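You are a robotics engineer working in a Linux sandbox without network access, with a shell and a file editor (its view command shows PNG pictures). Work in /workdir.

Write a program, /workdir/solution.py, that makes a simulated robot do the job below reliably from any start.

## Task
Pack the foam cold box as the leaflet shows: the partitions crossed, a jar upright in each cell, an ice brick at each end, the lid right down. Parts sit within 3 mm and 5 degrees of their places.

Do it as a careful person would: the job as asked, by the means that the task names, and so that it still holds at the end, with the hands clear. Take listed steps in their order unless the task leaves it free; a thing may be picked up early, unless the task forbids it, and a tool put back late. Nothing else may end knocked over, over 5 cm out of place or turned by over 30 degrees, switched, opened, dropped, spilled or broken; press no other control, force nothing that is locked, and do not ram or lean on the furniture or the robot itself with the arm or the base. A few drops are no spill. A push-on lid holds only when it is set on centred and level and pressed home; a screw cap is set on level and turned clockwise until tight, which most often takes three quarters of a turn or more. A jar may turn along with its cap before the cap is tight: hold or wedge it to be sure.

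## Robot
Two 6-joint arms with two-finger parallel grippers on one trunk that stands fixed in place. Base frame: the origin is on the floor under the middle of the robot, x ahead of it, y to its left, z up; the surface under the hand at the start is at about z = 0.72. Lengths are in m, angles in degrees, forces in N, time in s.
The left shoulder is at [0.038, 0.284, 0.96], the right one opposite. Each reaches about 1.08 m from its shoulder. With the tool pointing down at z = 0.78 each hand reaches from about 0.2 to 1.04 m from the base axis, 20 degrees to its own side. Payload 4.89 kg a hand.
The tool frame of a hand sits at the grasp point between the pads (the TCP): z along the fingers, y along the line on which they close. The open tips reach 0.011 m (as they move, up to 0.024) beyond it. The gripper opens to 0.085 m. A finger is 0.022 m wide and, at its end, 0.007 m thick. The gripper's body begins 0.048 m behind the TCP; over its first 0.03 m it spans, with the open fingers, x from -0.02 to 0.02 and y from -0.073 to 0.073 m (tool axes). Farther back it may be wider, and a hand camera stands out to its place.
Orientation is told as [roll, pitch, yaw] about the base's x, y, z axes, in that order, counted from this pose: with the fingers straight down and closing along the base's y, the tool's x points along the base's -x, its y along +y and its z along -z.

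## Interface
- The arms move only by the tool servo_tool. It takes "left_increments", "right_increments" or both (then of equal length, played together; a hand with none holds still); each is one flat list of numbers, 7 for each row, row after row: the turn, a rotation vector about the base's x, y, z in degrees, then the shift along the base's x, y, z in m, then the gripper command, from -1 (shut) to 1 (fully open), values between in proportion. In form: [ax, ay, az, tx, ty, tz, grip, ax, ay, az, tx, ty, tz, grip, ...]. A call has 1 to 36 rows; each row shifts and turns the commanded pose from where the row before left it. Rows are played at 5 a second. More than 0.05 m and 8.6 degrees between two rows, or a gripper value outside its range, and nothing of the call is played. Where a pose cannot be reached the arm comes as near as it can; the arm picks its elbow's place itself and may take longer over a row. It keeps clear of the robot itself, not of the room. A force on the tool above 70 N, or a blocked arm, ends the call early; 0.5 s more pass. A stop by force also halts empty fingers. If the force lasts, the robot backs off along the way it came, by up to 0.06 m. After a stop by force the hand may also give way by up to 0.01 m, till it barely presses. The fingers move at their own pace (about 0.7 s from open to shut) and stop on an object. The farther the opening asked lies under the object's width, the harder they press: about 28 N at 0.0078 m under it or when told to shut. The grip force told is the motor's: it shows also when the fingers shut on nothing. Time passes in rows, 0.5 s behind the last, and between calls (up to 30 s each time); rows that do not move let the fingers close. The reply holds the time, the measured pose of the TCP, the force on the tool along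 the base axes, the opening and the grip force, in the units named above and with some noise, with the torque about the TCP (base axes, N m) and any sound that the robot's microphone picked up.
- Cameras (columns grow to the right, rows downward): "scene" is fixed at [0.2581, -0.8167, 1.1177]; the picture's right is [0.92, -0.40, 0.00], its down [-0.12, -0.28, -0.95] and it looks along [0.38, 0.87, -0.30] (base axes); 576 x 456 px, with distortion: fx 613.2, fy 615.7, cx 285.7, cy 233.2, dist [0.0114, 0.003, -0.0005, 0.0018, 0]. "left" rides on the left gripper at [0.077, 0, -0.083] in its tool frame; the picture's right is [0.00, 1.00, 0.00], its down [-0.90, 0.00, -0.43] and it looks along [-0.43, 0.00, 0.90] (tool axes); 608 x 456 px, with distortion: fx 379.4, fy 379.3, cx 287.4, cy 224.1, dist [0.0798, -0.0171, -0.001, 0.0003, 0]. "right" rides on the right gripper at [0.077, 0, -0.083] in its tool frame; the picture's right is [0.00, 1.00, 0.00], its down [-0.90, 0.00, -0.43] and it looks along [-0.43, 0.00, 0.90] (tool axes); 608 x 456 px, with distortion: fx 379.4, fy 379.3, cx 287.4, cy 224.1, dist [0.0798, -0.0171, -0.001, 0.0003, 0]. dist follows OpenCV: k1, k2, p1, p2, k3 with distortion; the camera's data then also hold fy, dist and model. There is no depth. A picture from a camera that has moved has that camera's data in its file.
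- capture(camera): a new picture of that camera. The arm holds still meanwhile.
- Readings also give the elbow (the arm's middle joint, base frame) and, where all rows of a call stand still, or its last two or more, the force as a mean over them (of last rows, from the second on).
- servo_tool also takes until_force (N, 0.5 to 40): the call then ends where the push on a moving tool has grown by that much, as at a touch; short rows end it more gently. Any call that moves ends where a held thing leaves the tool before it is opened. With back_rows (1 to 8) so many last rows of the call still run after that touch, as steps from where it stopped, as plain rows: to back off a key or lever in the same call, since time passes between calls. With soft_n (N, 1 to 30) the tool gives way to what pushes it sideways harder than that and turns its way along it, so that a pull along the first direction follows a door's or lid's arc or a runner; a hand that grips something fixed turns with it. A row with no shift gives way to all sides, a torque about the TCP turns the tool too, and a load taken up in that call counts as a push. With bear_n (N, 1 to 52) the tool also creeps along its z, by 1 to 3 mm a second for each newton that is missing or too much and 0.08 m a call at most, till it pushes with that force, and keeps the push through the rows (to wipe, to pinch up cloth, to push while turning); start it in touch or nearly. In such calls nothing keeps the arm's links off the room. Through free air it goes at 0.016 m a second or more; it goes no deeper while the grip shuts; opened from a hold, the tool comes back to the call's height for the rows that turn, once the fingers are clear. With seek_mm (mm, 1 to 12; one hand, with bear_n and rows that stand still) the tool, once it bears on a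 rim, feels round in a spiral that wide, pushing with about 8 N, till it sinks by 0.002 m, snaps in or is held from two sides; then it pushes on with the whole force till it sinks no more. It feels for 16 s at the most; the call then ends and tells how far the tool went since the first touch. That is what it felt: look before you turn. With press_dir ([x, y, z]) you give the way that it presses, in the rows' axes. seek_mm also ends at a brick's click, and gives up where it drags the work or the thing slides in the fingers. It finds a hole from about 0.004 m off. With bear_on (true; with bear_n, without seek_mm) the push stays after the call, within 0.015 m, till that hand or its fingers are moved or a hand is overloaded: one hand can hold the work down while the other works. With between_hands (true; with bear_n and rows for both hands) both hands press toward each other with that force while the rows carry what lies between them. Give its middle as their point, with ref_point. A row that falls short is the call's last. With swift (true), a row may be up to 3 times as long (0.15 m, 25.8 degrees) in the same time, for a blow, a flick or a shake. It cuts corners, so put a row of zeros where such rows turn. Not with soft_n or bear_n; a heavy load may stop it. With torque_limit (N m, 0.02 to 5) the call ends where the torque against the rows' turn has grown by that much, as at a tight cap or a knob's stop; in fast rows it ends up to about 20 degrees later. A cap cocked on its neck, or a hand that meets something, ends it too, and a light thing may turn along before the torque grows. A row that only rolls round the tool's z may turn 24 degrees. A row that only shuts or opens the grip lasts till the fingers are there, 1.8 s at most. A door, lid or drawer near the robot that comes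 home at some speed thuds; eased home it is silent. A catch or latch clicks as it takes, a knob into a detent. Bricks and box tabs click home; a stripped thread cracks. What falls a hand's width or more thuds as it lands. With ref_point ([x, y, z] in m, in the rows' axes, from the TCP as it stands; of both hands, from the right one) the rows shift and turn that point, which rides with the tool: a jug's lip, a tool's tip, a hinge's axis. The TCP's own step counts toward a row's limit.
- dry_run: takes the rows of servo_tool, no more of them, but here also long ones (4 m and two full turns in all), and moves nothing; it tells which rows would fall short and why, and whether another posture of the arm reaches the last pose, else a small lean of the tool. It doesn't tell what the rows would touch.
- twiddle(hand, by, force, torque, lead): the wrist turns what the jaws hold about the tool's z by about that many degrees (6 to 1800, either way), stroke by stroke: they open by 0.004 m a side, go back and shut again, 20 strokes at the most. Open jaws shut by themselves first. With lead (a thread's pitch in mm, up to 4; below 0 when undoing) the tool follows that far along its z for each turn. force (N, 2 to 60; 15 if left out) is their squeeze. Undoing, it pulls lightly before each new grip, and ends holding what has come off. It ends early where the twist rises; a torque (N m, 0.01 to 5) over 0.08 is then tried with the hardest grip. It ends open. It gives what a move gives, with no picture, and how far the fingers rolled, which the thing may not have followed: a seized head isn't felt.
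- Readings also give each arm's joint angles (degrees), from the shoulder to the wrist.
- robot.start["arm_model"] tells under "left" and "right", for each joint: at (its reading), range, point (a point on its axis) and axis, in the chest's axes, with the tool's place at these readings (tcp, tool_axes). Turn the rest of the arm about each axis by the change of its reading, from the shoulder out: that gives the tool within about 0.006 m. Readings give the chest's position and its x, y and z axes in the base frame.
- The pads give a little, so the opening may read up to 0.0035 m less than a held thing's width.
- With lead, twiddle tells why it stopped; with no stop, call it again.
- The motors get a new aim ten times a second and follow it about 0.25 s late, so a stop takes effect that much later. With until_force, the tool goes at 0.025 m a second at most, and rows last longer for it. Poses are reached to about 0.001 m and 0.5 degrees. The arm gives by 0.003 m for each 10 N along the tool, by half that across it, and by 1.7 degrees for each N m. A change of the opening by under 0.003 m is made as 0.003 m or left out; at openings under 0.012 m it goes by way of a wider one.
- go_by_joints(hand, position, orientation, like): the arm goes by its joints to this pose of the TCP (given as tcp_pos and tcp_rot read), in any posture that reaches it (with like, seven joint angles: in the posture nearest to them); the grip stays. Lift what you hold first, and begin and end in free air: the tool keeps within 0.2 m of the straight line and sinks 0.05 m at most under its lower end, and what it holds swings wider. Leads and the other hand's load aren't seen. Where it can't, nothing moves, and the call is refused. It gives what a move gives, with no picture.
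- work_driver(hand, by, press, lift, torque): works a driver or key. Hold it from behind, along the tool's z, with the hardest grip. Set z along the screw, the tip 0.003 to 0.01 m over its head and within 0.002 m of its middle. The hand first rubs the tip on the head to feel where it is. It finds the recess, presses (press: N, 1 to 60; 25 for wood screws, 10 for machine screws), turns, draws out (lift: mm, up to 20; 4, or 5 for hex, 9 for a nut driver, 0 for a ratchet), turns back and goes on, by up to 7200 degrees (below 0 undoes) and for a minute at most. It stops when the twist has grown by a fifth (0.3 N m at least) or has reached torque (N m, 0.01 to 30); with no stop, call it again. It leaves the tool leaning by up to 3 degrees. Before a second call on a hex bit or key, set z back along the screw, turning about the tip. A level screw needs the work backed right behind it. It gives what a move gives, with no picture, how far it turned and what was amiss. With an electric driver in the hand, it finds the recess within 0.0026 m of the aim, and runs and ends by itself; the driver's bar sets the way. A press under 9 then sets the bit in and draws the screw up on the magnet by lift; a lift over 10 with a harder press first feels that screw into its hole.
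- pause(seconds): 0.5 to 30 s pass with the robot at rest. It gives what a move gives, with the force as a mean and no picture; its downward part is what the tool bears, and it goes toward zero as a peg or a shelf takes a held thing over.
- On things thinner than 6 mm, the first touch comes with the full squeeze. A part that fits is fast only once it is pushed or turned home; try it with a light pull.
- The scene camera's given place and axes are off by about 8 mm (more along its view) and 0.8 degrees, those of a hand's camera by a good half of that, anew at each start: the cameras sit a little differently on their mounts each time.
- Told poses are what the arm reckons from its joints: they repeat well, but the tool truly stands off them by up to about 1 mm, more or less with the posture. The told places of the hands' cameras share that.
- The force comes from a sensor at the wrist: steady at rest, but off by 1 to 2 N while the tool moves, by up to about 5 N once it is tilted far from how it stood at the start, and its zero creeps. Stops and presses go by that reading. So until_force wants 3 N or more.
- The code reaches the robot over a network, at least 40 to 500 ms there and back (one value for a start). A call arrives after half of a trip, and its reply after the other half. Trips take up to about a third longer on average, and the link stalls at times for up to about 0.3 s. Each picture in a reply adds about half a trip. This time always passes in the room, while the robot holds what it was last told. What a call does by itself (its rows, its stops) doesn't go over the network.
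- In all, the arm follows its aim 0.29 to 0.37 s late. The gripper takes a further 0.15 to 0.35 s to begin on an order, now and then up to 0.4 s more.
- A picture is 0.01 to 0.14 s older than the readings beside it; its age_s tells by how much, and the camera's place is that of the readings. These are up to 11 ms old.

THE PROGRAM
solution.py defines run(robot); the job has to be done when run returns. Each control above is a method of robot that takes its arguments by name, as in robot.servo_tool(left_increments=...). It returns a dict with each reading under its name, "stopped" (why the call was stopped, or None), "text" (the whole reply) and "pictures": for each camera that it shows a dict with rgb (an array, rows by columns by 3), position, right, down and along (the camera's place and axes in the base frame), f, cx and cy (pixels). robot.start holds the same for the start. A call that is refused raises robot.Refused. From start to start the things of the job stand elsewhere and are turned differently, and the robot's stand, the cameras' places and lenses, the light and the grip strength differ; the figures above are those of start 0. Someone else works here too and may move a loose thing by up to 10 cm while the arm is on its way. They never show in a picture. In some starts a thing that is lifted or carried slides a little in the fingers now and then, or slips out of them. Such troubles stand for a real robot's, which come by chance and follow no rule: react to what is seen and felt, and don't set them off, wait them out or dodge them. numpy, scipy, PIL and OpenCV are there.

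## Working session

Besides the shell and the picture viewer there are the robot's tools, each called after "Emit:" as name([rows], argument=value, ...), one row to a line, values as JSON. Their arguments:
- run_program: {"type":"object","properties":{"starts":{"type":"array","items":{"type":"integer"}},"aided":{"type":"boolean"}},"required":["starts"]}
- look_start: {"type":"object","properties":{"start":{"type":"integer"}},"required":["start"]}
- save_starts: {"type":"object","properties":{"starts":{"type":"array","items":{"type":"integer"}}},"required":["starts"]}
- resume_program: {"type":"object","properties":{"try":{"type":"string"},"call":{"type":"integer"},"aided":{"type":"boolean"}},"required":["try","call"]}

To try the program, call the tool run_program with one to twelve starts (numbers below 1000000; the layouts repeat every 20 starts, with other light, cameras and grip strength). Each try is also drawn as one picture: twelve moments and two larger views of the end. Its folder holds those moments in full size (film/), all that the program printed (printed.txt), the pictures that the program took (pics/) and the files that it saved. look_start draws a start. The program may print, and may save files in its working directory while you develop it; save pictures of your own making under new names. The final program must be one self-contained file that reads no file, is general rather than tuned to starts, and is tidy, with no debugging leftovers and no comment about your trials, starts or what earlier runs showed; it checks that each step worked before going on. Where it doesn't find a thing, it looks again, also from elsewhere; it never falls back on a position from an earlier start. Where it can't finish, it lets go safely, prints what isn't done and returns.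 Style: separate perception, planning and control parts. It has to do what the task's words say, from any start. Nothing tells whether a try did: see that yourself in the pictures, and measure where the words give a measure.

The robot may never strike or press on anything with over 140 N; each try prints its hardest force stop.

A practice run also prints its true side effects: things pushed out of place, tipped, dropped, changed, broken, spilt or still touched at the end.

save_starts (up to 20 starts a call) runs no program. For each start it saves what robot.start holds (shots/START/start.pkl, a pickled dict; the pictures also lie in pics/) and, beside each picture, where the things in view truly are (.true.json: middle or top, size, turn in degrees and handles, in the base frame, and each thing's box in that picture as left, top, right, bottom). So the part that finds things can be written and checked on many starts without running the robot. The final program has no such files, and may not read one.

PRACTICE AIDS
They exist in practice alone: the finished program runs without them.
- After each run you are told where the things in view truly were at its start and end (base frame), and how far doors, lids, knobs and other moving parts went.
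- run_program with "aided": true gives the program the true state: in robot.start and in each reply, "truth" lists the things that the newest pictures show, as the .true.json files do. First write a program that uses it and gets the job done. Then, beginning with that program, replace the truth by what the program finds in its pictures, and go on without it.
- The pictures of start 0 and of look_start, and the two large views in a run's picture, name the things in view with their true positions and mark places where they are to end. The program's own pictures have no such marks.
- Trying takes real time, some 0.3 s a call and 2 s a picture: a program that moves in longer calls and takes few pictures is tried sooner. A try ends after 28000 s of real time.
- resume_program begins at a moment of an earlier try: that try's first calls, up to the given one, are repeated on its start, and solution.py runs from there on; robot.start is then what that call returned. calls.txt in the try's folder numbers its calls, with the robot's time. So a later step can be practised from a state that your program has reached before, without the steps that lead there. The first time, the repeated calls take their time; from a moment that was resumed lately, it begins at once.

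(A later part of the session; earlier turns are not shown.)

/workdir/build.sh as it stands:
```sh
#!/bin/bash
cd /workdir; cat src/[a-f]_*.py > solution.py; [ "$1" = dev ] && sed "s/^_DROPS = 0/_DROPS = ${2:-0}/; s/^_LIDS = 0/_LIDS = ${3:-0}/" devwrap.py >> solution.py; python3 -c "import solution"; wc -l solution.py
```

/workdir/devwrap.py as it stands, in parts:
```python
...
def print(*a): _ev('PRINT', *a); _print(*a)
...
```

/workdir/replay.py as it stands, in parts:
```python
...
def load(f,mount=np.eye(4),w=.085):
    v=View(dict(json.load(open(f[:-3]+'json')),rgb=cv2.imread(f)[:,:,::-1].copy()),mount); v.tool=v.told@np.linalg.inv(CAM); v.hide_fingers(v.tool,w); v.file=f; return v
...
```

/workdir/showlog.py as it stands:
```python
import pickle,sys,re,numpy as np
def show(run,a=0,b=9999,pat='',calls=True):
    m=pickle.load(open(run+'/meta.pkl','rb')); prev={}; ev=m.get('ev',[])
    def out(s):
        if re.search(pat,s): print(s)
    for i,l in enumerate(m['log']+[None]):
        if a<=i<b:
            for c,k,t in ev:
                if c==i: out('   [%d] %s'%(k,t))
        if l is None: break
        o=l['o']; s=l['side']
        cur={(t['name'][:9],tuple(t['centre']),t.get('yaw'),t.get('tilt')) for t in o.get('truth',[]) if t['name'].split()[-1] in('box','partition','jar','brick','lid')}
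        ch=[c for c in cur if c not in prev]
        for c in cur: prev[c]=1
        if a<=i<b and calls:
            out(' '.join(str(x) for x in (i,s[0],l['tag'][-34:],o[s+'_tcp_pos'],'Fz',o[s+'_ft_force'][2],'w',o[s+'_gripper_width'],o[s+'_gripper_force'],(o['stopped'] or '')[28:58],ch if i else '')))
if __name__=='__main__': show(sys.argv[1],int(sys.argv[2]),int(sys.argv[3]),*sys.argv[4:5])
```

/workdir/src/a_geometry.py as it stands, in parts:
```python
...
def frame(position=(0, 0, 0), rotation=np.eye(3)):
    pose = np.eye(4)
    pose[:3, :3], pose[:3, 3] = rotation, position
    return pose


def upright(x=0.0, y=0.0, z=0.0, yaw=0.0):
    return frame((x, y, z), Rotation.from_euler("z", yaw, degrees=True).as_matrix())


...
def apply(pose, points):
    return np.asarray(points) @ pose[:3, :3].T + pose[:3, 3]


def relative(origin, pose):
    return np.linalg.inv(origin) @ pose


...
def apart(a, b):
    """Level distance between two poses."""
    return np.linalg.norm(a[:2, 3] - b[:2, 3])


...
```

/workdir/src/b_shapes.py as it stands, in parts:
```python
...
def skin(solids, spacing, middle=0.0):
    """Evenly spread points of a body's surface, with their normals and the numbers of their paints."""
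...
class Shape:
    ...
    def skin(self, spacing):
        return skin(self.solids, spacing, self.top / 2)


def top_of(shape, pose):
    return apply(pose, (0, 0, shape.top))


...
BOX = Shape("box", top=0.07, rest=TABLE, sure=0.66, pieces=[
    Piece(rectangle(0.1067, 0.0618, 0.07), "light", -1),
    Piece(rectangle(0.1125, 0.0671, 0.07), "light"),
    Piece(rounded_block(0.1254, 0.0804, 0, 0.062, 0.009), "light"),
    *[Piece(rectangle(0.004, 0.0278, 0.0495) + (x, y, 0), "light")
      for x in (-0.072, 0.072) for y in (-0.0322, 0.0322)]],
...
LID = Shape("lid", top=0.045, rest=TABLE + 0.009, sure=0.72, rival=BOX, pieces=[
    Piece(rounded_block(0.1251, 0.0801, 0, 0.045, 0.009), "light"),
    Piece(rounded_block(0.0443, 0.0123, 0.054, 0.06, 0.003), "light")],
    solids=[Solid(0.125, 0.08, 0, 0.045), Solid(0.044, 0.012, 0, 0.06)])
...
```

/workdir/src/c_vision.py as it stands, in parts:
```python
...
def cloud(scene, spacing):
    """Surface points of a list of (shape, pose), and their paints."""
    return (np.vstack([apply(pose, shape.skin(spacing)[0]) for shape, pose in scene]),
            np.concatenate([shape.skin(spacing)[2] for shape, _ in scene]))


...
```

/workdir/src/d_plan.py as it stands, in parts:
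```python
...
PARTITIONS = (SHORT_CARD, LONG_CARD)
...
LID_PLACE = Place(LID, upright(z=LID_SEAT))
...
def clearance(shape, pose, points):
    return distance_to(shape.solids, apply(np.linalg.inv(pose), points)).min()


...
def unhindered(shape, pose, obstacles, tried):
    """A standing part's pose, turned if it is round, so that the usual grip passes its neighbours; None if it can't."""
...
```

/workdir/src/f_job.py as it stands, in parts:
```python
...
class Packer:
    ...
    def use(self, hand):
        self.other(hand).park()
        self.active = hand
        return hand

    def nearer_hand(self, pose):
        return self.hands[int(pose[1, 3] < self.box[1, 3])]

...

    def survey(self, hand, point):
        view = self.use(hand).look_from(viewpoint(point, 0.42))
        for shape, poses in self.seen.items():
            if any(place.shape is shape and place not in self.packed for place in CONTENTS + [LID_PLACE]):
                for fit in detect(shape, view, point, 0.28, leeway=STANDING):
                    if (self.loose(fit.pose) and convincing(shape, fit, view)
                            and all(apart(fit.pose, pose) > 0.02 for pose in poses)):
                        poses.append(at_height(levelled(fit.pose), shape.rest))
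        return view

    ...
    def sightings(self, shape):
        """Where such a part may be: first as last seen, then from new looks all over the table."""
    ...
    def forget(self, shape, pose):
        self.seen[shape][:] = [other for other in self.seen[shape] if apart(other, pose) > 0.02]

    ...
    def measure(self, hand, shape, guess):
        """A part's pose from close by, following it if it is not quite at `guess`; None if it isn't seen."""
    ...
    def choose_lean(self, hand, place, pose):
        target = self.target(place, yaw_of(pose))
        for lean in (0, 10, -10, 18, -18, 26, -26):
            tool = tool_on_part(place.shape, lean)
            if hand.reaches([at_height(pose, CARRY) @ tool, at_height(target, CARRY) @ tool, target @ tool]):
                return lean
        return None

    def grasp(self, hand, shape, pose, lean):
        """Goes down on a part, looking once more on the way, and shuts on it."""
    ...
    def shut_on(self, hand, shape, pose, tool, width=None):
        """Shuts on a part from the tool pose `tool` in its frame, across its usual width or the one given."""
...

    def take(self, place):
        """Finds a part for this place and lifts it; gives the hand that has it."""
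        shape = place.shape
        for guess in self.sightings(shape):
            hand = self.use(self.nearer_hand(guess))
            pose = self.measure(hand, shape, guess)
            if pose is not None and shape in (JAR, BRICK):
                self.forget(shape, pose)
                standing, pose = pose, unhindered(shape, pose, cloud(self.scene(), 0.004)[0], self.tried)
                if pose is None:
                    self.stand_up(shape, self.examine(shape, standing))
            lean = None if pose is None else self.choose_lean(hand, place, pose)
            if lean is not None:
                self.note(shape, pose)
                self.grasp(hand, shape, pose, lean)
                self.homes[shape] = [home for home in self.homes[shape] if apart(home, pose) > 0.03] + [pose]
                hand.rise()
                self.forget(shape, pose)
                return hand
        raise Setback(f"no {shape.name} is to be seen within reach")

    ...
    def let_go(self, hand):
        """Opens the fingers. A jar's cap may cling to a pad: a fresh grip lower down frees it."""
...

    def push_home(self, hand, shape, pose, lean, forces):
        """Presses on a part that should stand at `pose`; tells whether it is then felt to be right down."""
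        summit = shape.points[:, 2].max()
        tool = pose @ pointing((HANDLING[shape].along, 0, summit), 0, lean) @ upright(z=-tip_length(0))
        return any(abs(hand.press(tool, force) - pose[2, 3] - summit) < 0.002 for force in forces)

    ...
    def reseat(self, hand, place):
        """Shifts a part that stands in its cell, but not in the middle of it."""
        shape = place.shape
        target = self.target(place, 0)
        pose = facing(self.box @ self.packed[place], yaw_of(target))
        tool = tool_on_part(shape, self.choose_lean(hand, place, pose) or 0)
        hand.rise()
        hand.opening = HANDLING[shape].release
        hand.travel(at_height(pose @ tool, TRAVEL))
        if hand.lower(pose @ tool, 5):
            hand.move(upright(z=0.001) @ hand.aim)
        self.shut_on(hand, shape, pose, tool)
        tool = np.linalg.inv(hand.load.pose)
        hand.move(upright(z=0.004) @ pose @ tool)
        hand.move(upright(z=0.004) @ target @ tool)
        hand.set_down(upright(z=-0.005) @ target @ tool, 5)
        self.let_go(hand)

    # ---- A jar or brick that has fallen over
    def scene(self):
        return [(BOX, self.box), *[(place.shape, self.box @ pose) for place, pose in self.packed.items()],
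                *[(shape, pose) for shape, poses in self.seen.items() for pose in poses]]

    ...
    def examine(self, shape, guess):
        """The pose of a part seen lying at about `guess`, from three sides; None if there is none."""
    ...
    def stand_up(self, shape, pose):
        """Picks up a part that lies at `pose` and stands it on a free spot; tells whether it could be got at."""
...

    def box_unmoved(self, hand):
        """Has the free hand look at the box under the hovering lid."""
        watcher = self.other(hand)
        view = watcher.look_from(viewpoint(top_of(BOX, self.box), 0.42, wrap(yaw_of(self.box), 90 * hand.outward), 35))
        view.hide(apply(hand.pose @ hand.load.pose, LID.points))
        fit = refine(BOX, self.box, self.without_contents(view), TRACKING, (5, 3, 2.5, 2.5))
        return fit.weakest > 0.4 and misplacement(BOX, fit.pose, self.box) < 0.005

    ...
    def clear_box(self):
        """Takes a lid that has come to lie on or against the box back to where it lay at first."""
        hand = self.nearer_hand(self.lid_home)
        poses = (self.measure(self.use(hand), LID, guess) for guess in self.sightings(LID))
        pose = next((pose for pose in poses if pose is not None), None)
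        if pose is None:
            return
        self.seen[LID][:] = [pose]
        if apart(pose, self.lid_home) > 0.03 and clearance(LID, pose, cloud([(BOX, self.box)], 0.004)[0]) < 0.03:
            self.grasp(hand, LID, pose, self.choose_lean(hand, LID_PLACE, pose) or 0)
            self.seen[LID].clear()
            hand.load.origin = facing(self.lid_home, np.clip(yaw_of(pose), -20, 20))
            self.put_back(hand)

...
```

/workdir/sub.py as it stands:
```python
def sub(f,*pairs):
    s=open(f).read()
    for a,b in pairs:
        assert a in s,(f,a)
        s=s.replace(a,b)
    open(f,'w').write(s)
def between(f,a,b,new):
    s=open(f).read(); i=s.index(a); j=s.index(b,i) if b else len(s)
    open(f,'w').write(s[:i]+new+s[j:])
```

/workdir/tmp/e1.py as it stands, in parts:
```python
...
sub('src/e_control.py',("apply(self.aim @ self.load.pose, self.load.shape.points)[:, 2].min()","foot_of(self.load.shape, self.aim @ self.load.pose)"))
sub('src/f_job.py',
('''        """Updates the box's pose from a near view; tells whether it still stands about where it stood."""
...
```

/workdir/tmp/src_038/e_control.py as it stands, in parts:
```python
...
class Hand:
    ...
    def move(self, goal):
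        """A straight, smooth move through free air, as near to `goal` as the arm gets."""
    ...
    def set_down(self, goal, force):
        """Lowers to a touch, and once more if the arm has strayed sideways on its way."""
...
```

View /workdir/tmp/o.png

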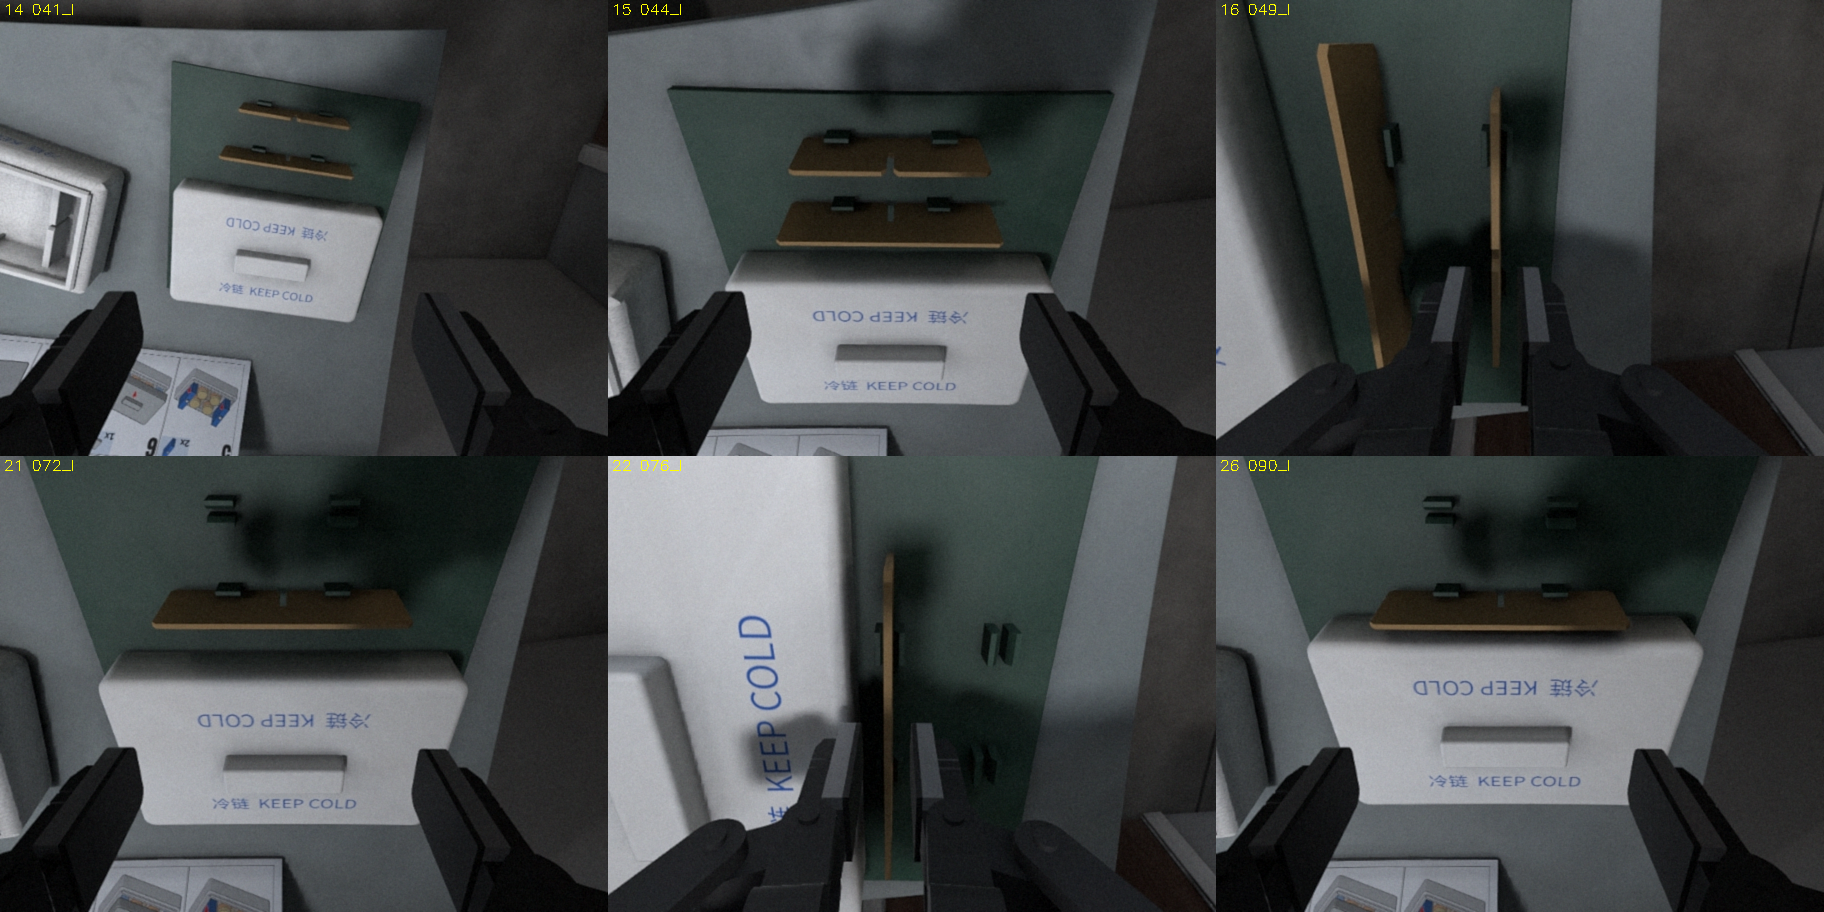

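```bash
cd /workdir && cat > t48.py <<'EOF'
import pickle,glob,numpy as np
n=0
for r in sorted(glob.glob('runs/0*')):
    try: m=pickle.load(open(r+'/meta.pkl','rb')); L=m['log']; L[0]['tag']
    except Exception: continue
    n+=1; last={}
    for i,l in enumerate(L):
        T=l['o'].get('truth') or []
        tcps=[np.array(l['o'][s+'_tcp_pos']) for s in('left','right')]
        names={}
        for t in T: names.setdefault(t['name'],[]).append(np.array(t['centre']))
        for k,cs in names.items():
            full={'crab roe jar':4,'blue ice brick':2}.get(k,1)
            for c in cs:
                old=last.get(k,[])
                d=min([np.linalg.norm(c-o) for o in old] or [9])
                if d>.012 and len(old)>=full and c[2]<.765 and not any(('rise' in x['tag'] or 'insert' in x['tag'] or 'stand_up' in x['tag'] or 'put_back' in x['tag'] or 'close_box/move' in x['tag']) and x['o'][x['side']+'_gripper_width']<.0 for x in L[max(0,i-3):i+1]):
                    ev=[t for c_,_,t in m.get('ev',[]) if t.startswith('PRINT Set') and c_<=i+2 and k.split()[-1] in t]
                    if not ev: print(r[5:],i,l['tag'][-30:],k,c,round(d,3))
                if d>.003: last.setdefault(k,[]).append(c)
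print(n)
EOF
python3 t48.py | head -60
```

```text
006_start23 17 insert short partition [0.751 0.06  0.759] 0.067
006_start23 29 insert long partition [0.75  0.06  0.759] 0.067
006_start25 17 insert short partition [0.742 0.008 0.759] 0.061
006_start25 29 insert long partition [0.741 0.008 0.759] 0.067
007_start29 26 pack_next/insert/lower/play short partition [0.78  0.05  0.759] 0.085
007_start29 40 pack_next/insert/lower/play long partition [0.78  0.049 0.759] 0.086
011_start30 26 insert/lower/play short partition [ 0.682 -0.05   0.759] 0.088
011_start30 42 insert/lower/play long partition [ 0.683 -0.05   0.759] 0.086
011_start31 27 insert/lower/play short partition [ 0.737 -0.045  0.759] 0.087
011_start31 43 insert/lower/play long partition [ 0.736 -0.046  0.759] 0.087
011_start32 26 insert/lower/play short partition [ 0.691 -0.044  0.759] 0.086
011_start32 42 insert/lower/play long partition [ 0.692 -0.044  0.759] 0.087
011_start33 27 insert/lower/play short partition [0.706 0.008 0.759] 0.079
011_start33 48 insert/lower/play long partition [0.707 0.008 0.759] 0.086
011_start34 26 insert/lower/play short partition [ 0.662 -0.053  0.759] 0.086
011_start34 43 insert/lower/play long partition [ 0.662 -0.054  0.759] 0.087
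011_start36 42 insert/lower/play short partition [ 0.718 -0.043  0.759] 0.087
011_start36 59 insert/lower/play long partition [ 0.718 -0.043  0.759] 0.085
011_start37 26 insert/lower/play short partition [ 0.7   -0.04   0.759] 0.087
011_start37 43 insert/lower/play long partition [ 0.699 -0.041  0.759] 0.087
011_start38 26 insert/lower/play short partition [0.739 0.055 0.759] 0.087
011_start38 42 insert/lower/play long partition [0.739 0.054 0.759] 0.086
011_start39 26 insert/lower/play short partition [ 0.685 -0.043  0.759] 0.087
011_start39 43 insert/lower/play long partition [ 0.686 -0.045  0.759] 0.087
011_start39 169 close_box/move/play foam lid [0.685 0.283 0.759] 0.073
011_start40 26 insert/lower/play short partition [ 0.658 -0.044  0.759] 0.087
011_start41 26 insert/lower/play short partition [ 0.699 -0.04   0.759] 0.087
011_start41 43 insert/lower/play long partition [ 0.7   -0.041  0.759] 0.086
016_start35 26 insert/lower/play short partition [ 0.708 -0.043  0.759] 0.087
016_start35 42 insert/lower/play long partition [ 0.708 -0.044  0.759] 0.087
016_start38 26 insert/lower/play short partition [0.739 0.055 0.759] 0.086
016_start38 42 insert/lower/play long partition [0.739 0.055 0.759] 0.087
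016_start42 26 insert/lower/play short partition [ 0.742 -0.092  0.759] 0.087
016_start42 41 insert/lower/play long partition [ 0.742 -0.092  0.759] 0.086
016_start43 26 insert/lower/play short partition [0.75  0.059 0.759] 0.087
016_start43 41 insert/lower/play long partition [0.75  0.059 0.759] 0.086
017_start42 26 insert/lower/play short partition [ 0.742 -0.092  0.759] 0.087
017_start42 41 insert/lower/play long partition [ 0.742 -0.092  0.759] 0.086
017_start44 26 insert/lower/play short partition [0.756 0.059 0.759] 0.086
017_start44 43 insert/lower/play long partition [0.757 0.059 0.759] 0.087
017_start45 27 insert/lower/play short partition [0.741 0.01  0.759] 0.086
017_start45 43 insert/lower/play long partition [0.74  0.01  0.759] 0.085
017_start46 26 insert/lower/play short partition [0.7   0.101 0.759] 0.087
017_start46 41 insert/lower/play long partition [0.701 0.101 0.759] 0.087
017_start47 26 insert/lower/play short partition [0.719 0.003 0.759] 0.088
017_start47 41 insert/lower/play long partition [0.72  0.002 0.759] 0.087
017_start48 26 insert/lower/play short partition [ 0.723 -0.046  0.759] 0.086
017_start48 43 insert/lower/play long partition [ 0.724 -0.045  0.759] 0.086
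017_start49 27 insert/lower/play short partition [0.781 0.05  0.759] 0.087
017_start49 42 insert/lower/play long partition [0.782 0.049 0.759] 0.086
017_start50 26 insert/lower/play short partition [ 0.681 -0.051  0.759] 0.087
017_start50 42 insert/lower/play long partition [ 0.682 -0.052  0.759] 0.087
017_start51 26 insert/lower/play short partition [ 0.735 -0.044  0.759] 0.086
017_start51 47 insert/lower/play long partition [ 0.736 -0.044  0.759] 0.084
017_start52 26 insert/lower/play short partition [ 0.693 -0.045  0.759] 0.086
017_start52 42 insert/lower/play long partition [ 0.693 -0.045  0.759] 0.085
017_start53 26 insert/lower/play short partition [0.707 0.008 0.759] 0.086
017_start53 42 insert/lower/play long partition [0.706 0.008 0.759] 0.086
017_start54 26 insert/lower/play short partition [ 0.661 -0.053  0.759] 0.086
017_start54 42 insert/lower/play long partition [ 0.661 -0.053  0.759] 0.085
```

```bash
cd /workdir && python3 t48.py | grep -v 'insert.* partition' | cut -c1-130 | head -60
```

```text
011_start39 169 close_box/move/play foam lid [0.685 0.283 0.759] 0.073
024_start46 75 insert/move/play foam cold box [0.699 0.116 0.755] 0.015
032_start69 168 e/grasp/feel_toward/lower/play steel track roller [0.92  0.355 0.358] 0.112
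032_start77 209 /shut_on/set_opening/rest/play foam cold box [ 0.697 -0.013  0.755] 0.018
032_start77 209 /shut_on/set_opening/rest/play short partition [ 0.697 -0.013  0.759] 0.018
032_start77 209 /shut_on/set_opening/rest/play long partition [ 0.697 -0.014  0.759] 0.018
033_start87 57 insert/move/play foam cold box [0.714 0.059 0.755] 0.056
033_start89 267 e/grasp/feel_toward/lower/play steel track roller [0.92  0.355 0.358] 0.112
103
```

```bash
cd /workdir && python3 showlog.py runs/011_start39 164 172 '^\d' | cut -c1-260; python3 showlog.py runs/024_start46 73 77 '^\d' | cut -c1-330;  python3 showlog.py runs/033_start87 55 59 '^\d' | cut -c1-330; python3 showlog.py runs/032_start77 206 211 '^\d' | cut -c1-230; sed -n 53,64p runs/039_start119/calls.txt
```

```text
164 l close_box/take/grasp/move/play [0.7595, 0.2826, 0.8433] Fz 0.3 w 0.0403 0.0  []
165 l close_box/take/grasp/move/play [0.7594, 0.2826, 0.8382] Fz -0.1 w 0.0403 0.1  []
166 l close_box/take/grasp/lower/play [0.7589, 0.2824, 0.7986] Fz -0.1 w 0.0403 0.0  []
167 l rasp/shut_on/set_opening/rest/play [0.7588, 0.2823, 0.7987] Fz 0.3 w 0.0244 2.8  [('foam lid', (0.759, 0.282, 0.759), -99.0, 0)]
168 l close_box/take/rise/move/play [0.759, 0.2822, 0.8934] Fz -1.4 w 0.0241 1.4  [('foam lid', (0.759, 0.282, 0.854), -99.0, 0)]
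169 l close_box/move/play [0.688, 0.2824, 0.8933] Fz -0.5 w 0.0249 1.1 : the held thing left the tool [('foam lid', (0.685, 0.283, 0.759), -99.0, 0)]
170 l close_box/move/play [0.687, 0.2824, 0.8931] Fz -0.3 w 0.0229 0.1  []
171 l lose_box/move/check_load/rest/play [0.687, 0.2824, 0.893] Fz -0.2 w 0.0229 0.2  []
73 r rasp/shut_on/set_opening/rest/play [0.616, -0.203, 0.8005] Fz 3.7 w 0.0468 34.5  [('crab roe ', (0.616, -0.202, 0.76), -89.0, 0)]
74 r take/rise/move/play [0.6155, -0.2032, 0.9011] Fz -2.2 w 0.0468 34.6  [('crab roe ', (0.616, -0.202, 0.861), -89.0, 0)]
75 r insert/move/play [0.7313, 0.0649, 0.9017] Fz 0.6 w 0.0 28.0  [('long part', (0.699, 0.117, 0.759), -95.0, 0), ('blue ice ', (0.808, -0.194, 0.759), -88.0, 0), ('foam cold', (0.699, 0.116, 0.755), -94.0, 0), ('blue ice ', (0.806, -0.114, 0.759), -88.0, 0), ('crab roe ', (0.696, -0.115, 0.76), -88.0, 0), ('crab roe ', (0.731,
76 r rt/move/check_load/holds/rest/play [0.7313, 0.0649, 0.9017] Fz 0.1 w 0.0 27.8  []
55 r rasp/shut_on/set_opening/rest/play [0.7318, -0.2148, 0.7991] Fz 0.3 w 0.0468 41.2  [('crab roe ', (0.649, -0.298, 0.76), -90.0, 0)]
56 r take/rise/move/play [0.7313, -0.2145, 0.8995] Fz -3.1 w 0.0468 42.1  [('crab roe ', (0.731, -0.215, 0.86), -90.0, 0)]
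57 r insert/move/play [0.7465, 0.0412, 0.8989] Fz -0.8 w 0.0 29.9  [('crab roe ', (0.764, -0.106, 0.745), -7.0, 90), ('long part', (0.714, 0.058, 0.759), -81.0, 0), ('foam cold', (0.714, 0.059, 0.755), -82.0, 0), ('short par', (0.714, 0.058, 0.759), -172.0, 0)]
58 r rt/move/check_load/holds/rest/play [0.7465, 0.0412, 0.8989] Fz -0.9 w 0.0 30.3  []
206 r e_in/shut_on/set_opening/rest/play [0.7972, -0.2048, 0.7663] Fz 17.0 w 0.0508 25.7  [('short par', (0.699, -0.031, 0.759), -179.0, 0), ('crab roe ', (0.668, 0.002, 0.77), -95.0, 0), ('crab roe ', (0.73, 0.003, 0.77), -95.0, 
207 r p/close_in/shut_on/holds/rest/play [0.7973, -0.2047, 0.7663] Fz 17.1 w 0.0508 25.6  []
208 r e_in/shut_on/set_opening/rest/play [0.798, -0.2056, 0.7709] Fz 0.3 w 0.0844 0.1  [('long part', (0.7, -0.031, 0.759), -89.0, 0), ('crab roe ', (0.73, 0.004, 0.77), -95.0, 0), ('short par', (0.699, -0.03, 0.759), -179.0, 0), 
209 r e_in/shut_on/set_opening/rest/play [0.7975, -0.2059, 0.7706] Fz 0.0 w 0.0 19.5  [('blue ice ', (0.693, 0.076, 0.769), -86.0, 0), ('short par', (0.697, -0.013, 0.759), -176.0, 0), ('long part', (0.697, -0.014, 0.759), -87.0, 
210 r p/close_in/shut_on/holds/rest/play [0.7975, -0.2059, 0.7706] Fz -0.1 w 0.0 19.0  []
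53 120.3 s servo_tool
54 120.4 s capture
55 124.2 s servo_tool
56 124.3 s capture
57 124.5 s dry_run
58 128.9 s servo_tool
59 130.4 s servo_tool
60 130.5 s capture
61 131.7 s servo_tool
62 134.4 s servo_tool
63 136.1 s servo_tool
64 140.8 s servo_tool
```

```bash
cd /workdir && cat runs/*/printed.txt | grep '^Setback' | grep -v dropper | sort | uniq -c | sort -rn | head -30; cat > t49.py <<'EOF'
import pickle,glob,numpy as np
for r in sorted(glob.glob('runs/0*')):
    try: m=pickle.load(open(r+'/meta.pkl','rb')); L=m['log']; L[0]['tag']; ev=m['ev']
    except Exception: continue
    for c,k,t in ev:
        if 'slipped out' in t and not any('dropper' in t2 and 0<=c-c2<8 for c2,_,t2 in ev):
            i=c-1
            while i>0 and ('check_load' in L[i]['tag']): i-=1
            j=i
            while j>i-4 and not L[j]['o']['stopped']: j-=1
            l=L[j] if L[j]['o']['stopped'] else L[i]; s=l['side']; name=t.split('the ')[1].split(' slipped')[0]
            p=np.array(l['o'][s+'_tcp_pos']); T=[x for x in L[c-1]['o'].get('truth') or [] if name in x['name'] and 'tray' not in x['name']]
            x=min(T,key=lambda x:np.linalg.norm(x['centre'][:2]-p[:2])) if T else None
            print(r[5:],c,name,l['tag'][-24:],p,(l['o']['stopped'] or '')[:18],x and (x['centre'],x['tilt']))
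EOF
python3 t49.py
```

```text
    123 Setback: the lid slipped out of the fingers.
     92 Setback: the jar slipped out of the fingers.
     53 Setback: the ice brick slipped out of the fingers.
     18 Setback: the fingers met something on the way to the fallen ice brick.
     16 Setback: no jar is to be seen within reach.
     13 Setback: the fingers met something on the way to the jar.
     12 Setback: the lid is not right down.
     12 Setback: the box is not to be seen.
     10 Setback: the lid is no longer where it was.
      7 Setback: the fingers met something on the way to the long partition.
      7 Setback: the fallen jar cannot be got at.
      7 Setback: no ice brick is to be seen within reach.
      6 Setback: the fingers did not get hold of the ice brick.
      6 Setback: no lid is to be seen within reach.
      5 Setback: the fallen ice brick cannot be got at.
      5 Setback: the box does not stay in its place.
      4 Setback: the fingers did not get hold of the jar.
      3 Setback: the short partition slipped out of the fingers.
      3 Setback: the right camera's views of the box disagree.
      3 Setback: the fingers did not get hold of the short partition.
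      2 Setback: the fingers met something on the way to the ice brick.
      2 Setback: no short partition is to be seen within reach.
      1 Setback: there is no room for the ice brick.
      1 Setback: the ice brick sits badly in the fingers.
      1 Setback: the ice brick does not go in.
      1 Setback: the hands cannot pass the jar.
      1 Setback: the fingers did not get hold of the lid.
011_start30 128 ice brick sert/set_down/lower/play [0.696  0.0391 0.8697] stopped in row 9 ( ([0.694, 0.035, 0.822], 14)
011_start33 81 jar take/rise/move/play [ 0.6662 -0.3017  0.8988] stopped in row 5 ( ([0.664, -0.296, 0.76], 0)
011_start33 141 ice brick take/rise/move/play [ 0.8485 -0.2018  0.8989] stopped in row 5 ( ([0.855, -0.201, 0.759], 0)
011_start34 113 jar insert/move/play [ 0.6335 -0.0916  0.9003] stopped in row 7 ( ([0.634, -0.079, 0.77], 180)
011_start38 133 ice brick take/rise/move/play [ 0.8153 -0.2512  0.8979] stopped in row 5 ( ([0.822, -0.259, 0.743], 89)
011_start39 172 lid close_box/move/play [0.688  0.2824 0.8933] stopped in row 4 ( ([0.685, 0.283, 0.759], 0)
017_start50 187 lid _box/take/rise/move/play [0.7572 0.3075 0.8706] stopped in row 3 ( ([0.757, 0.308, 0.759], 0)
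017_start50 199 lid _box/take/rise/move/play [0.7572 0.3074 0.8463] stopped in row 3 ( ([0.757, 0.308, 0.759], 0)
020_start42 164 lid _box/take/rise/move/play [0.8072 0.2504 0.8944]  ([0.808, 0.251, 0.759], 0)
020_start42 192 lid /put_back/rise/move/play [0.7458 0.106  0.9242] stopped in row 5 ( ([0.746, 0.095, 0.796], 17)
020_start42 206 lid r_box/put_back/move/play [0.751  0.1155 0.922 ] stopped in row 2 ( ([0.739, 0.088, 0.797], 18)
020_start53 295 lid /put_back/rise/move/play [0.7038 0.0179 0.8976] stopped in row 3 ( ([0.703, 0.016, 0.816], 2)
020_start54 246 lid r_box/put_back/move/play [0.6761 0.1483 0.9226] stopped in row 2 ( ([0.67, 0.104, 0.804], 22)
020_start54 294 lid close_box/move/play [0.6609 0.2831 0.895 ] stopped in row 4 ( ([0.662, 0.284, 0.759], 0)
024_start42 156 lid _box/take/rise/move/play [0.8075 0.2501 0.8931]  ([0.808, 0.251, 0.759], 0)
024_start46 240 lid r_box/put_back/move/play [0.7126 0.3838 0.9043] stopped in row 6 ( ([0.703, 0.297, 0.797], 18)
024_start46 251 lid r_box/put_back/move/play [0.7267 0.4226 0.897 ] stopped in row 5 ( ([0.696, 0.329, 0.797], 18)
024_start46 262 lid /put_back/rise/move/play [0.6964 0.3422 0.9271] stopped in row 5 ( ([0.666, 0.31, 0.799], 17)
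024_start46 273 lid /put_back/rise/move/play [0.6581 0.3185 0.9264]  ([0.681, 0.299, 0.802], 17)
024_start46 283 lid /put_back/rise/move/play [0.677  0.311  0.9292] stopped in row 5 ( ([0.678, 0.28, 0.804], 19)
024_start46 296 lid /put_back/rise/move/play [0.6726 0.2927 0.9329] stopped in row 5 ( ([0.648, 0.252, 0.796], 31)
024_start53 412 lid close_box/move/play [0.6995 0.3539 0.8947] stopped in row 6 ( ([0.741, 0.355, 0.759], 0)
024_start55 88 jar take/rise/move/play [ 0.6076 -0.2532  0.8986] stopped in row 5 ( ([0.605, -0.251, 0.76], 0)
024_start56 164 ice brick take/rise/move/play [ 0.7693 -0.3492  0.8939] stopped in row 5 ( ([0.768, -0.38, 0.744], 78)
024_start56 297 lid /put_back/rise/move/play [0.7164 0.1152 0.9363] stopped in row 5 ( ([0.717, 0.108, 0.804], 22)
024_start56 447 lid r_box/put_back/move/play [0.7367 0.2786 0.8958] stopped in row 9 ( ([0.735, 0.22, 0.759], 0)
024_start56 489 lid _box/take/rise/move/play [0.741  0.3146 0.8939] stopped in row 5 ( ([0.741, 0.315, 0.759], 0)
024_start56 505 lid _box/take/rise/move/play [0.7411 0.3151 0.8636] stopped in row 3 ( ([0.74, 0.315, 0.759], 0)
024_start57 241 lid _box/take/rise/move/play [0.794  0.3135 0.8949] stopped in row 5 ( ([0.795, 0.313, 0.759], 0)
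024_start61 300 lid /put_back/rise/move/play [0.6912 0.2269 0.8935]  ([0.684, 0.221, 0.759], 0)
024_start61 409 lid close_box/move/play [0.6919 0.2944 0.8938] stopped in row 4 ( ([0.699, 0.294, 0.759], 0)
024_start61 424 lid _box/take/rise/move/play [0.6993 0.2947 0.8926] stopped in row 5 ( ([0.702, 0.296, 0.759], 0)
024_start61 438 lid _box/take/rise/move/play [0.7019 0.2959 0.8927] stopped in row 5 ( ([0.701, 0.296, 0.759], 0)
024_start87 172 ice brick take/rise/move/play [ 0.8407 -0.2992  0.8919] stopped in row 5 ( ([0.842, -0.3, 0.759], 0)
024_start87 220 lid _box/take/rise/move/play [0.7991 0.3356 0.8944] stopped in row 5 ( ([0.803, 0.337, 0.759], 0)
024_start87 233 lid _box/take/rise/move/play [0.8033 0.3363 0.8852] stopped in row 4 ( ([0.803, 0.337, 0.759], 0)
024_start87 259 lid /put_back/rise/move/play [0.7455 0.2065 0.8911] stopped in row 3 ( ([0.737, 0.196, 0.798], 16)
024_start87 319 lid /put_back/rise/move/play [0.7249 0.2494 0.8893] stopped in row 3 ( ([0.725, 0.24, 0.789], 15)
025_start57 167 ice brick take/rise/move/play [ 0.6136 -0.2841  0.8921] stopped in row 5 ( ([0.612, -0.284, 0.759], 0)
025_start61 92 jar insert/move/play [ 0.6623 -0.1104  0.8997] stopped in row 9 ( ([0.661, -0.186, 0.767], 19)
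025_start61 269 lid _box/take/rise/move/play [0.7641 0.2952 0.8957] stopped in row 5 ( ([0.764, 0.296, 0.759], 0)
032_start65 26 short partition take/rise/move/play [0.6374 0.3319 0.8731] stopped in row 5 ( ([0.639, 0.331, 0.754], 0)
032_start77 144 ice brick take/rise/move/play [ 0.7681 -0.2609  0.8934] stopped in row 5 ( ([0.763, -0.256, 0.759], 0)
032_start77 155 ice brick take/rise/move/play [ 0.7618 -0.2574  0.893 ] stopped in row 5 ( ([0.771, -0.201, 0.744], 111)
033_start79 66 jar take/rise/move/play [ 0.6747 -0.2591  0.8989] stopped in row 5 ( ([0.674, -0.259, 0.76], 0)
033_start79 78 jar insert/move/play [ 0.7203 -0.046   0.8982] stopped in row 9 ( ([0.646, -0.077, 0.798], 121)
033_start87 72 jar take/rise/move/play [ 0.6488 -0.2138  0.8994] stopped in row 5 ( ([0.647, -0.222, 0.76], 0)
033_start87 180 ice brick take/rise/move/play [ 0.842  -0.2193  0.8946] stopped in row 5 ( ([0.837, -0.255, 0.737], 90)
033_start89 60 jar take/rise/move/play [ 0.717  -0.16    0.8996] stopped in row 5 ( ([0.716, -0.151, 0.76], 0)
033_start89 273 lid close_box/move/play [0.7806 0.3279 0.9039] stopped in row 5 ( ([0.784, 0.397, 0.768], 3)
034_start13 25 short partition take/rise/move/play [0.6495 0.3483 0.8724] stopped in row 5 ( ([0.649, 0.349, 0.754], 0)
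034_start13 85 jar take/rise/move/play [ 0.7352 -0.2291  0.8995] stopped in row 5 ( ([0.75, -0.233, 0.76], 0)
034_start77 112 jar insert/move/play [ 0.6546 -0.2033  0.8991] stopped in row 6 ( ([0.653, -0.296, 0.76], 0)
034_start87 91 jar take/rise/move/play [ 0.645  -0.1994  0.9   ] stopped in row 5 ( ([0.645, -0.201, 0.76], 0)
034_start87 440 lid close_box/move/play [7.215e-01 1.000e-04 8.943e-01] stopped in row 3 ( ([0.726, -0.002, 0.82], 3)
```

```bash
cd /workdir && PYTHONPATH=. python3 - <<'EOF'
from sub import *
between('src/f_job.py',"    def take(self, place):","            lean = None if pose is None",'''    def make_way(self, hand, shape, pose):
        """The pose by which a standing part can be taken past its neighbours; None if it had to be shifted first."""
        for look_again in (False, True):
            if look_again:
                self.survey(hand, top_of(shape, pose))
            self.forget(shape, pose)
            free = unhindered(shape, pose, cloud(self.scene(), 0.004)[0], self.tried)
            if free is not None:
                return free
        if shape in PARTITIONS:
            self.move_lid_from(hand, shape, pose)
            return pose
        self.stand_up(shape, self.examine(shape, pose))
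        return None

    def take(self, place):
        """Finds a part for this place and lifts it; gives the hand that has it."""
        shape = place.shape
        for guess in self.sightings(shape):
            hand = self.use(self.nearer_hand(guess))
            pose = self.measure(hand, shape, guess)
            if pose is not None and shape is not LID:
                pose = self.make_way(hand, shape, pose)
''')
sub('src/f_job.py',
("""        for shape, poses in self.seen.items():
            if any(place""","""        for shape, poses in self.seen.items():
            poses[:] = [pose for pose in poses if apart(pose, frame(point)) > 0.14]
            if any(place"""),
("""    def survey(self, hand, point):
""","""    def survey(self, hand, point):
        \"\"\"Notes anew which parts stand round this point; gives the view.\"\"\"
"""),
("""        self.shut_on(hand, shape, pose, tool)
        tool = np.linalg.inv(hand.load.pose)
        hand.move(upright(z=0.004) @ pose @ tool)
        hand.move(upright(z=0.004) @ target @ tool)
        hand.set_down(upright(z=-0.005) @ target @ tool, 5)
        self.let_go(hand)
""","""        self.shut_on(hand, shape, pose, tool)
        self.shift(hand, target)
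"""),
("""    def push_home(""","""    def shift(self, hand, target):
        \"\"\"Lifts the load just clear and sets it down at a pose close by.\"\"\"
        tool = np.linalg.inv(hand.load.pose)
        hand.move(upright(z=0.004) @ hand.load.origin @ tool)
        hand.move(upright(z=0.004) @ target @ tool)
        hand.set_down(upright(z=-0.005) @ target @ tool, 5)
        self.let_go(hand)

    def push_home("""),
("""        hand = self.nearer_hand(self.lid_home)
        poses = (self.measure(self.use(hand), LID, guess) for guess in self.sightings(LID))
        pose = next((pose for pose in poses if pose is not None), None)
        if pose is None:
            return
        self.seen[LID][:] = [pose]
        if apart(pose, self.lid_home) > 0.03 and clearance(LID, pose, cloud([(BOX, self.box)], 0.004)[0]) < 0.03:
""","""        hand = self.nearer_hand(self.lid_home)
        pose = self.locate_lid(hand)
        if pose is None or apart(pose, self.lid_home) < 0.03:
            return
        if clearance(LID, pose, cloud([(BOX, self.box)], 0.004)[0]) < 0.03:
"""),
("""    def box_unmoved(self, hand):""","""    def locate_lid(self, hand):
        for guess in self.sightings(LID):
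            pose = self.measure(self.use(hand), LID, guess)
            if pose is not None:
                self.seen[LID][:] = [pose]
                return pose
        return None

    def move_lid_from(self, hand, shape, pose):
        \"\"\"Draws the lid back a little if it lies too close beside this partition for the fingers.\"\"\"
        lid = self.locate_lid(hand)
        lacking = 0 if lid is None else 0.036 - clearance(LID, lid, apply(pose, shape.skin(0.004)[0]))
        if lacking > 0.008:
            target = frame(pose[:3, 1] * np.sign(relative(pose, lid)[1, 3]) * lacking) @ lid
            self.grasp(hand, LID, lid, self.choose_lean(hand, LID_PLACE, lid) or 0)
            self.shift(hand, target)
            self.seen[LID][:] = [target]
        self.use(hand)

    def box_unmoved(self, hand):"""))
EOF
./build.sh dev; awk 'length>120 {print FILENAME": "FNR": "$0}' src/*.py
```

```text
2012 solution.py
```

Emit:
run_program(starts=[119], aided=true)

```text
start 119: the program ran to its end; ended at 534 s after 292 calls; force stops 0; side effects: none; picture: runs/040_start119/film.png
truly, at the start (base frame, m): foam cold box middle [0.686, -0.044, 0.755], turned -111.0 degrees; short partition middle [0.582, 0.309, 0.754], turned -99.0 degrees; long partition middle [0.633, 0.302, 0.754], turned -99.0 degrees; crab roe jar middle [0.674, -0.26, 0.76], turned -93.0 degrees; crab roe jar middle [0.67, -0.344, 0.76], turned -93.0 degrees; crab roe jar middle [0.592, -0.256, 0.76], turned -93.0 degrees; crab roe jar middle [0.588, -0.34, 0.76], turned -93.0 degrees; blue ice brick middle [0.784, -0.268, 0.759], turned -93.0 degrees; blue ice brick middle [0.78, -0.348, 0.759], turned -93.0 degrees; foam lid middle [0.757, 0.283, 0.759],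 turned -99.0 degrees; jar tray middle [0.697, -0.304, 0.727], turned -93.0 degrees; partition rack middle [0.7, 0.291, 0.732], turned -99.0 degrees; red tape gun middle [0.704, -0.486, 0.749], turned 2.0 degrees; new waybill label middle [0.645, -0.615, 0.795], turned -90.0 degrees; label feeder middle [0.671, -0.615, 0.757], turned -90.0 degrees
truly, at the end (base frame, m): foam cold box middle [0.686, -0.044, 0.755], turned -111.0 degrees; foam lid middle [0.686, -0.044, 0.812], turned -111.0 degrees; new waybill label middle [0.645, -0.615, 0.795], turned -90.0 degrees; red tape gun middle [0.704, -0.486, 0.749], turned 2.0 degrees; label feeder middle [0.671, -0.615, 0.757], turned -90.0 degrees; jar tray middle [0.697, -0.304, 0.727], turned -93.0 degrees; partition rack middle [0.7, 0.291, 0.732], turned -99.0 degrees
Done: the box is packed and the lid is right down.
```

```bash
cd /workdir && python3 showlog.py runs/040_start119 30 62 '^(?!.*(dry|packed|consensus))' | cut -c1-200; python3 summ.py 040
```

```text
30 l o_box/find_box/look_from/move/play [0.6736, -0.0391, 0.9831] Fz 0.2 w 0.0852 0.1  []
   [19] spot look_into_box/find_box box v1.00 s0.91 w0.86 err [0.3, 0.0, -0.0, -0.3]
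31 l look_into_box/look_from/move/play [0.6276, -0.058, 0.9433] Fz 0.5 w 0.0852 0.1  []
   [20] spot look_into_box box v0.90 s0.93 w0.91 err [0.2, -0.4, 0.4, -0.2]
32 l look_into_box/look_from/move/play [0.6528, 0.005, 0.9431] Fz 0.4 w 0.0852 0.1  []
   [21] spot look_into_box box v0.89 s0.90 w0.88 err [-0.1, -0.2, 0.4, -0.2]
33 l take/measure/look_from/move/play [0.6211, 0.3035, 0.9042] Fz 0.9 w 0.0852 0.0  []
   [22] spot take/measure long partition v1.00 s0.98 w0.93 err [0.4, 0.9, -0.3, 0.4]
34 l take/grasp/move/play [0.6301, 0.2816, 0.8801] Fz 0.0 w 0.0163 0.0  []
35 l take/grasp/move/play [0.6304, 0.2817, 0.8229] Fz 0.7 w 0.0163 0.0  []
   [23] refine grasp long partition v0.97 s0.90 w0.79 err [0.5, 0.2, -0.2, 0.2]
36 l take/grasp/move/play [0.6294, 0.2813, 0.8175] Fz 0.6 w 0.0163 0.1  []
37 l take/grasp/feel_toward/lower/play [0.6299, 0.2812, 0.778] Fz 0.6 w 0.0163 0.0  []
38 l rasp/shut_on/set_opening/rest/play [0.6299, 0.2812, 0.778] Fz 0.7 w 0.0029 22.6  []
39 l take/rise/move/play [0.6296, 0.2812, 0.8732] Fz 0.0 w 0.0029 22.7  [('long part', (0.633, 0.302, 0.849), -99.0, 0)]
40 l insert/move/play [0.6777, -0.0633, 0.873] Fz 0.5 w 0.0029 22.6  [('long part', (0.685, -0.044, 0.849), -111.0, 0)]
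   [24] spot insert/track_box box v0.48 s0.99 w0.98 err None
41 l insert/move/play [0.6777, -0.0629, 0.8689] Fz 0.6 w 0.0029 23.0  [('long part', (0.685, -0.044, 0.845), -111.0, 0)]
42 l insert/lower/play [0.6783, -0.0629, 0.783] Fz 1.8 w 0.0029 23.0 ): the force on the tool chang [('long part', (0.686, -0.044, 0.759), -111.0, 0)]
43 l nsert/let_go/set_opening/rest/play [0.6782, -0.0629, 0.783] Fz 0.9 w 0.018 0.1  []
44 l /find_box/look_from/rise/move/play [0.6781, -0.0631, 0.8799] Fz -0.1 w 0.018 0.0  []
45 l o_box/find_box/look_from/move/play [0.6737, -0.0397, 0.9825] Fz 0.6 w 0.0852 0.0  []
   [25] spot look_into_box/find_box box v1.00 s0.89 w0.82 err [0.1, 0.1, -0.0, -0.3]
46 l look_into_box/look_from/move/play [0.628, -0.0583, 0.9435] Fz 0.9 w 0.0852 0.0  []
   [26] spot look_into_box box v0.90 s0.93 w0.91 err [0.5, -0.4, 0.1, -0.2]
47 l look_into_box/look_from/move/play [0.6529, 0.0052, 0.943] Fz 0.9 w 0.0852 0.0  []
   [27] spot look_into_box box v0.89 s0.90 w0.88 err [0.0, -0.2, 0.3, -0.2]
48 l ghtings/survey/look_from/move/play [0.5867, 0.2999, 1.0965] Fz 0.1 w 0.0852 0.1  []
49 l ightings/survey/use/park/move/play [0.45, 0.4194, 1.0499] Fz 0.1 w 0.0852 0.1  []
50 r ghtings/survey/look_from/move/play [0.5868, -0.3004, 1.0959] Fz -0.5 w 0.0852 0.1  []
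51 r take/measure/look_from/move/play [0.671, -0.2618, 0.9039] Fz 1.0 w 0.0852 0.2  []
   [30] spot take/measure jar v1.00 s0.93 w0.90 err [0.5, -1.1, 0.2, 0.0]
52 r take/grasp/move/play [0.6739, -0.2615, 0.8795] Fz -0.4 w 0.066 0.1  []
53 r take/grasp/move/play [0.6744, -0.2614, 0.8439] Fz -0.4 w 0.066 0.1  []
   [31] refine grasp jar v1.00 s0.94 w0.92 err [0.4, -1.0, 0.2, 0.0]
54 r take/grasp/move/play [0.6744, -0.2614, 0.8385] Fz -0.4 w 0.066 0.1  []
55 r take/grasp/feel_toward/lower/play [0.6741, -0.2616, 0.7995] Fz -0.4 w 0.066 0.1  []
56 r rasp/shut_on/set_opening/rest/play [0.6742, -0.2616, 0.7998] Fz -0.9 w 0.0468 27.8  [('crab roe ', (0.674, -0.261, 0.76), -93.0, 0)]
57 r take/rise/move/play [0.6746, -0.2613, 0.8999] Fz -2.8 w 0.0468 27.7  [('crab roe ', (0.675, -0.261, 0.86), -93.0, 0)]
58 r insert/move/play [0.7274, -0.023, 0.8995] Fz -2.4 w 0.0468 28.1  [('crab roe ', (0.727, -0.023, 0.86), -114.0, 0)]
   [32] held jar v0.63 s1.00 w1.00 err [0.6, -0.2, 1.0, 0.0] tilt 0.6
   [32] spot insert/track_box box v0.47 s0.90 w0.88 err None
59 r insert/move/play [0.7275, -0.0244, 0.895] Fz -2.2 w 0.0468 27.3  [('crab roe ', (0.728, -0.024, 0.855), -114.0, 0)]
60 r insert/set_down/lower/play [0.7284, -0.024, 0.8099] Fz -2.1 w 0.0468 27.6 d): the force on the tool chan [('crab roe ', (0.728, -0.024, 0.77), -114.0, 0)]
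61 r insert/set_down/move/play [0.7275, -0.0235, 0.8146] Fz -3.0 w 0.0468 27.1  [('crab roe ', (0.728, -0.023, 0.775), -114.0, 0)]
040_start119 s1.0 l0.0 c0.9 c0.6 c1.8 c1.3 b0.7 b1.6 | reseats 1 clings 0 ['25 0.8426']
```

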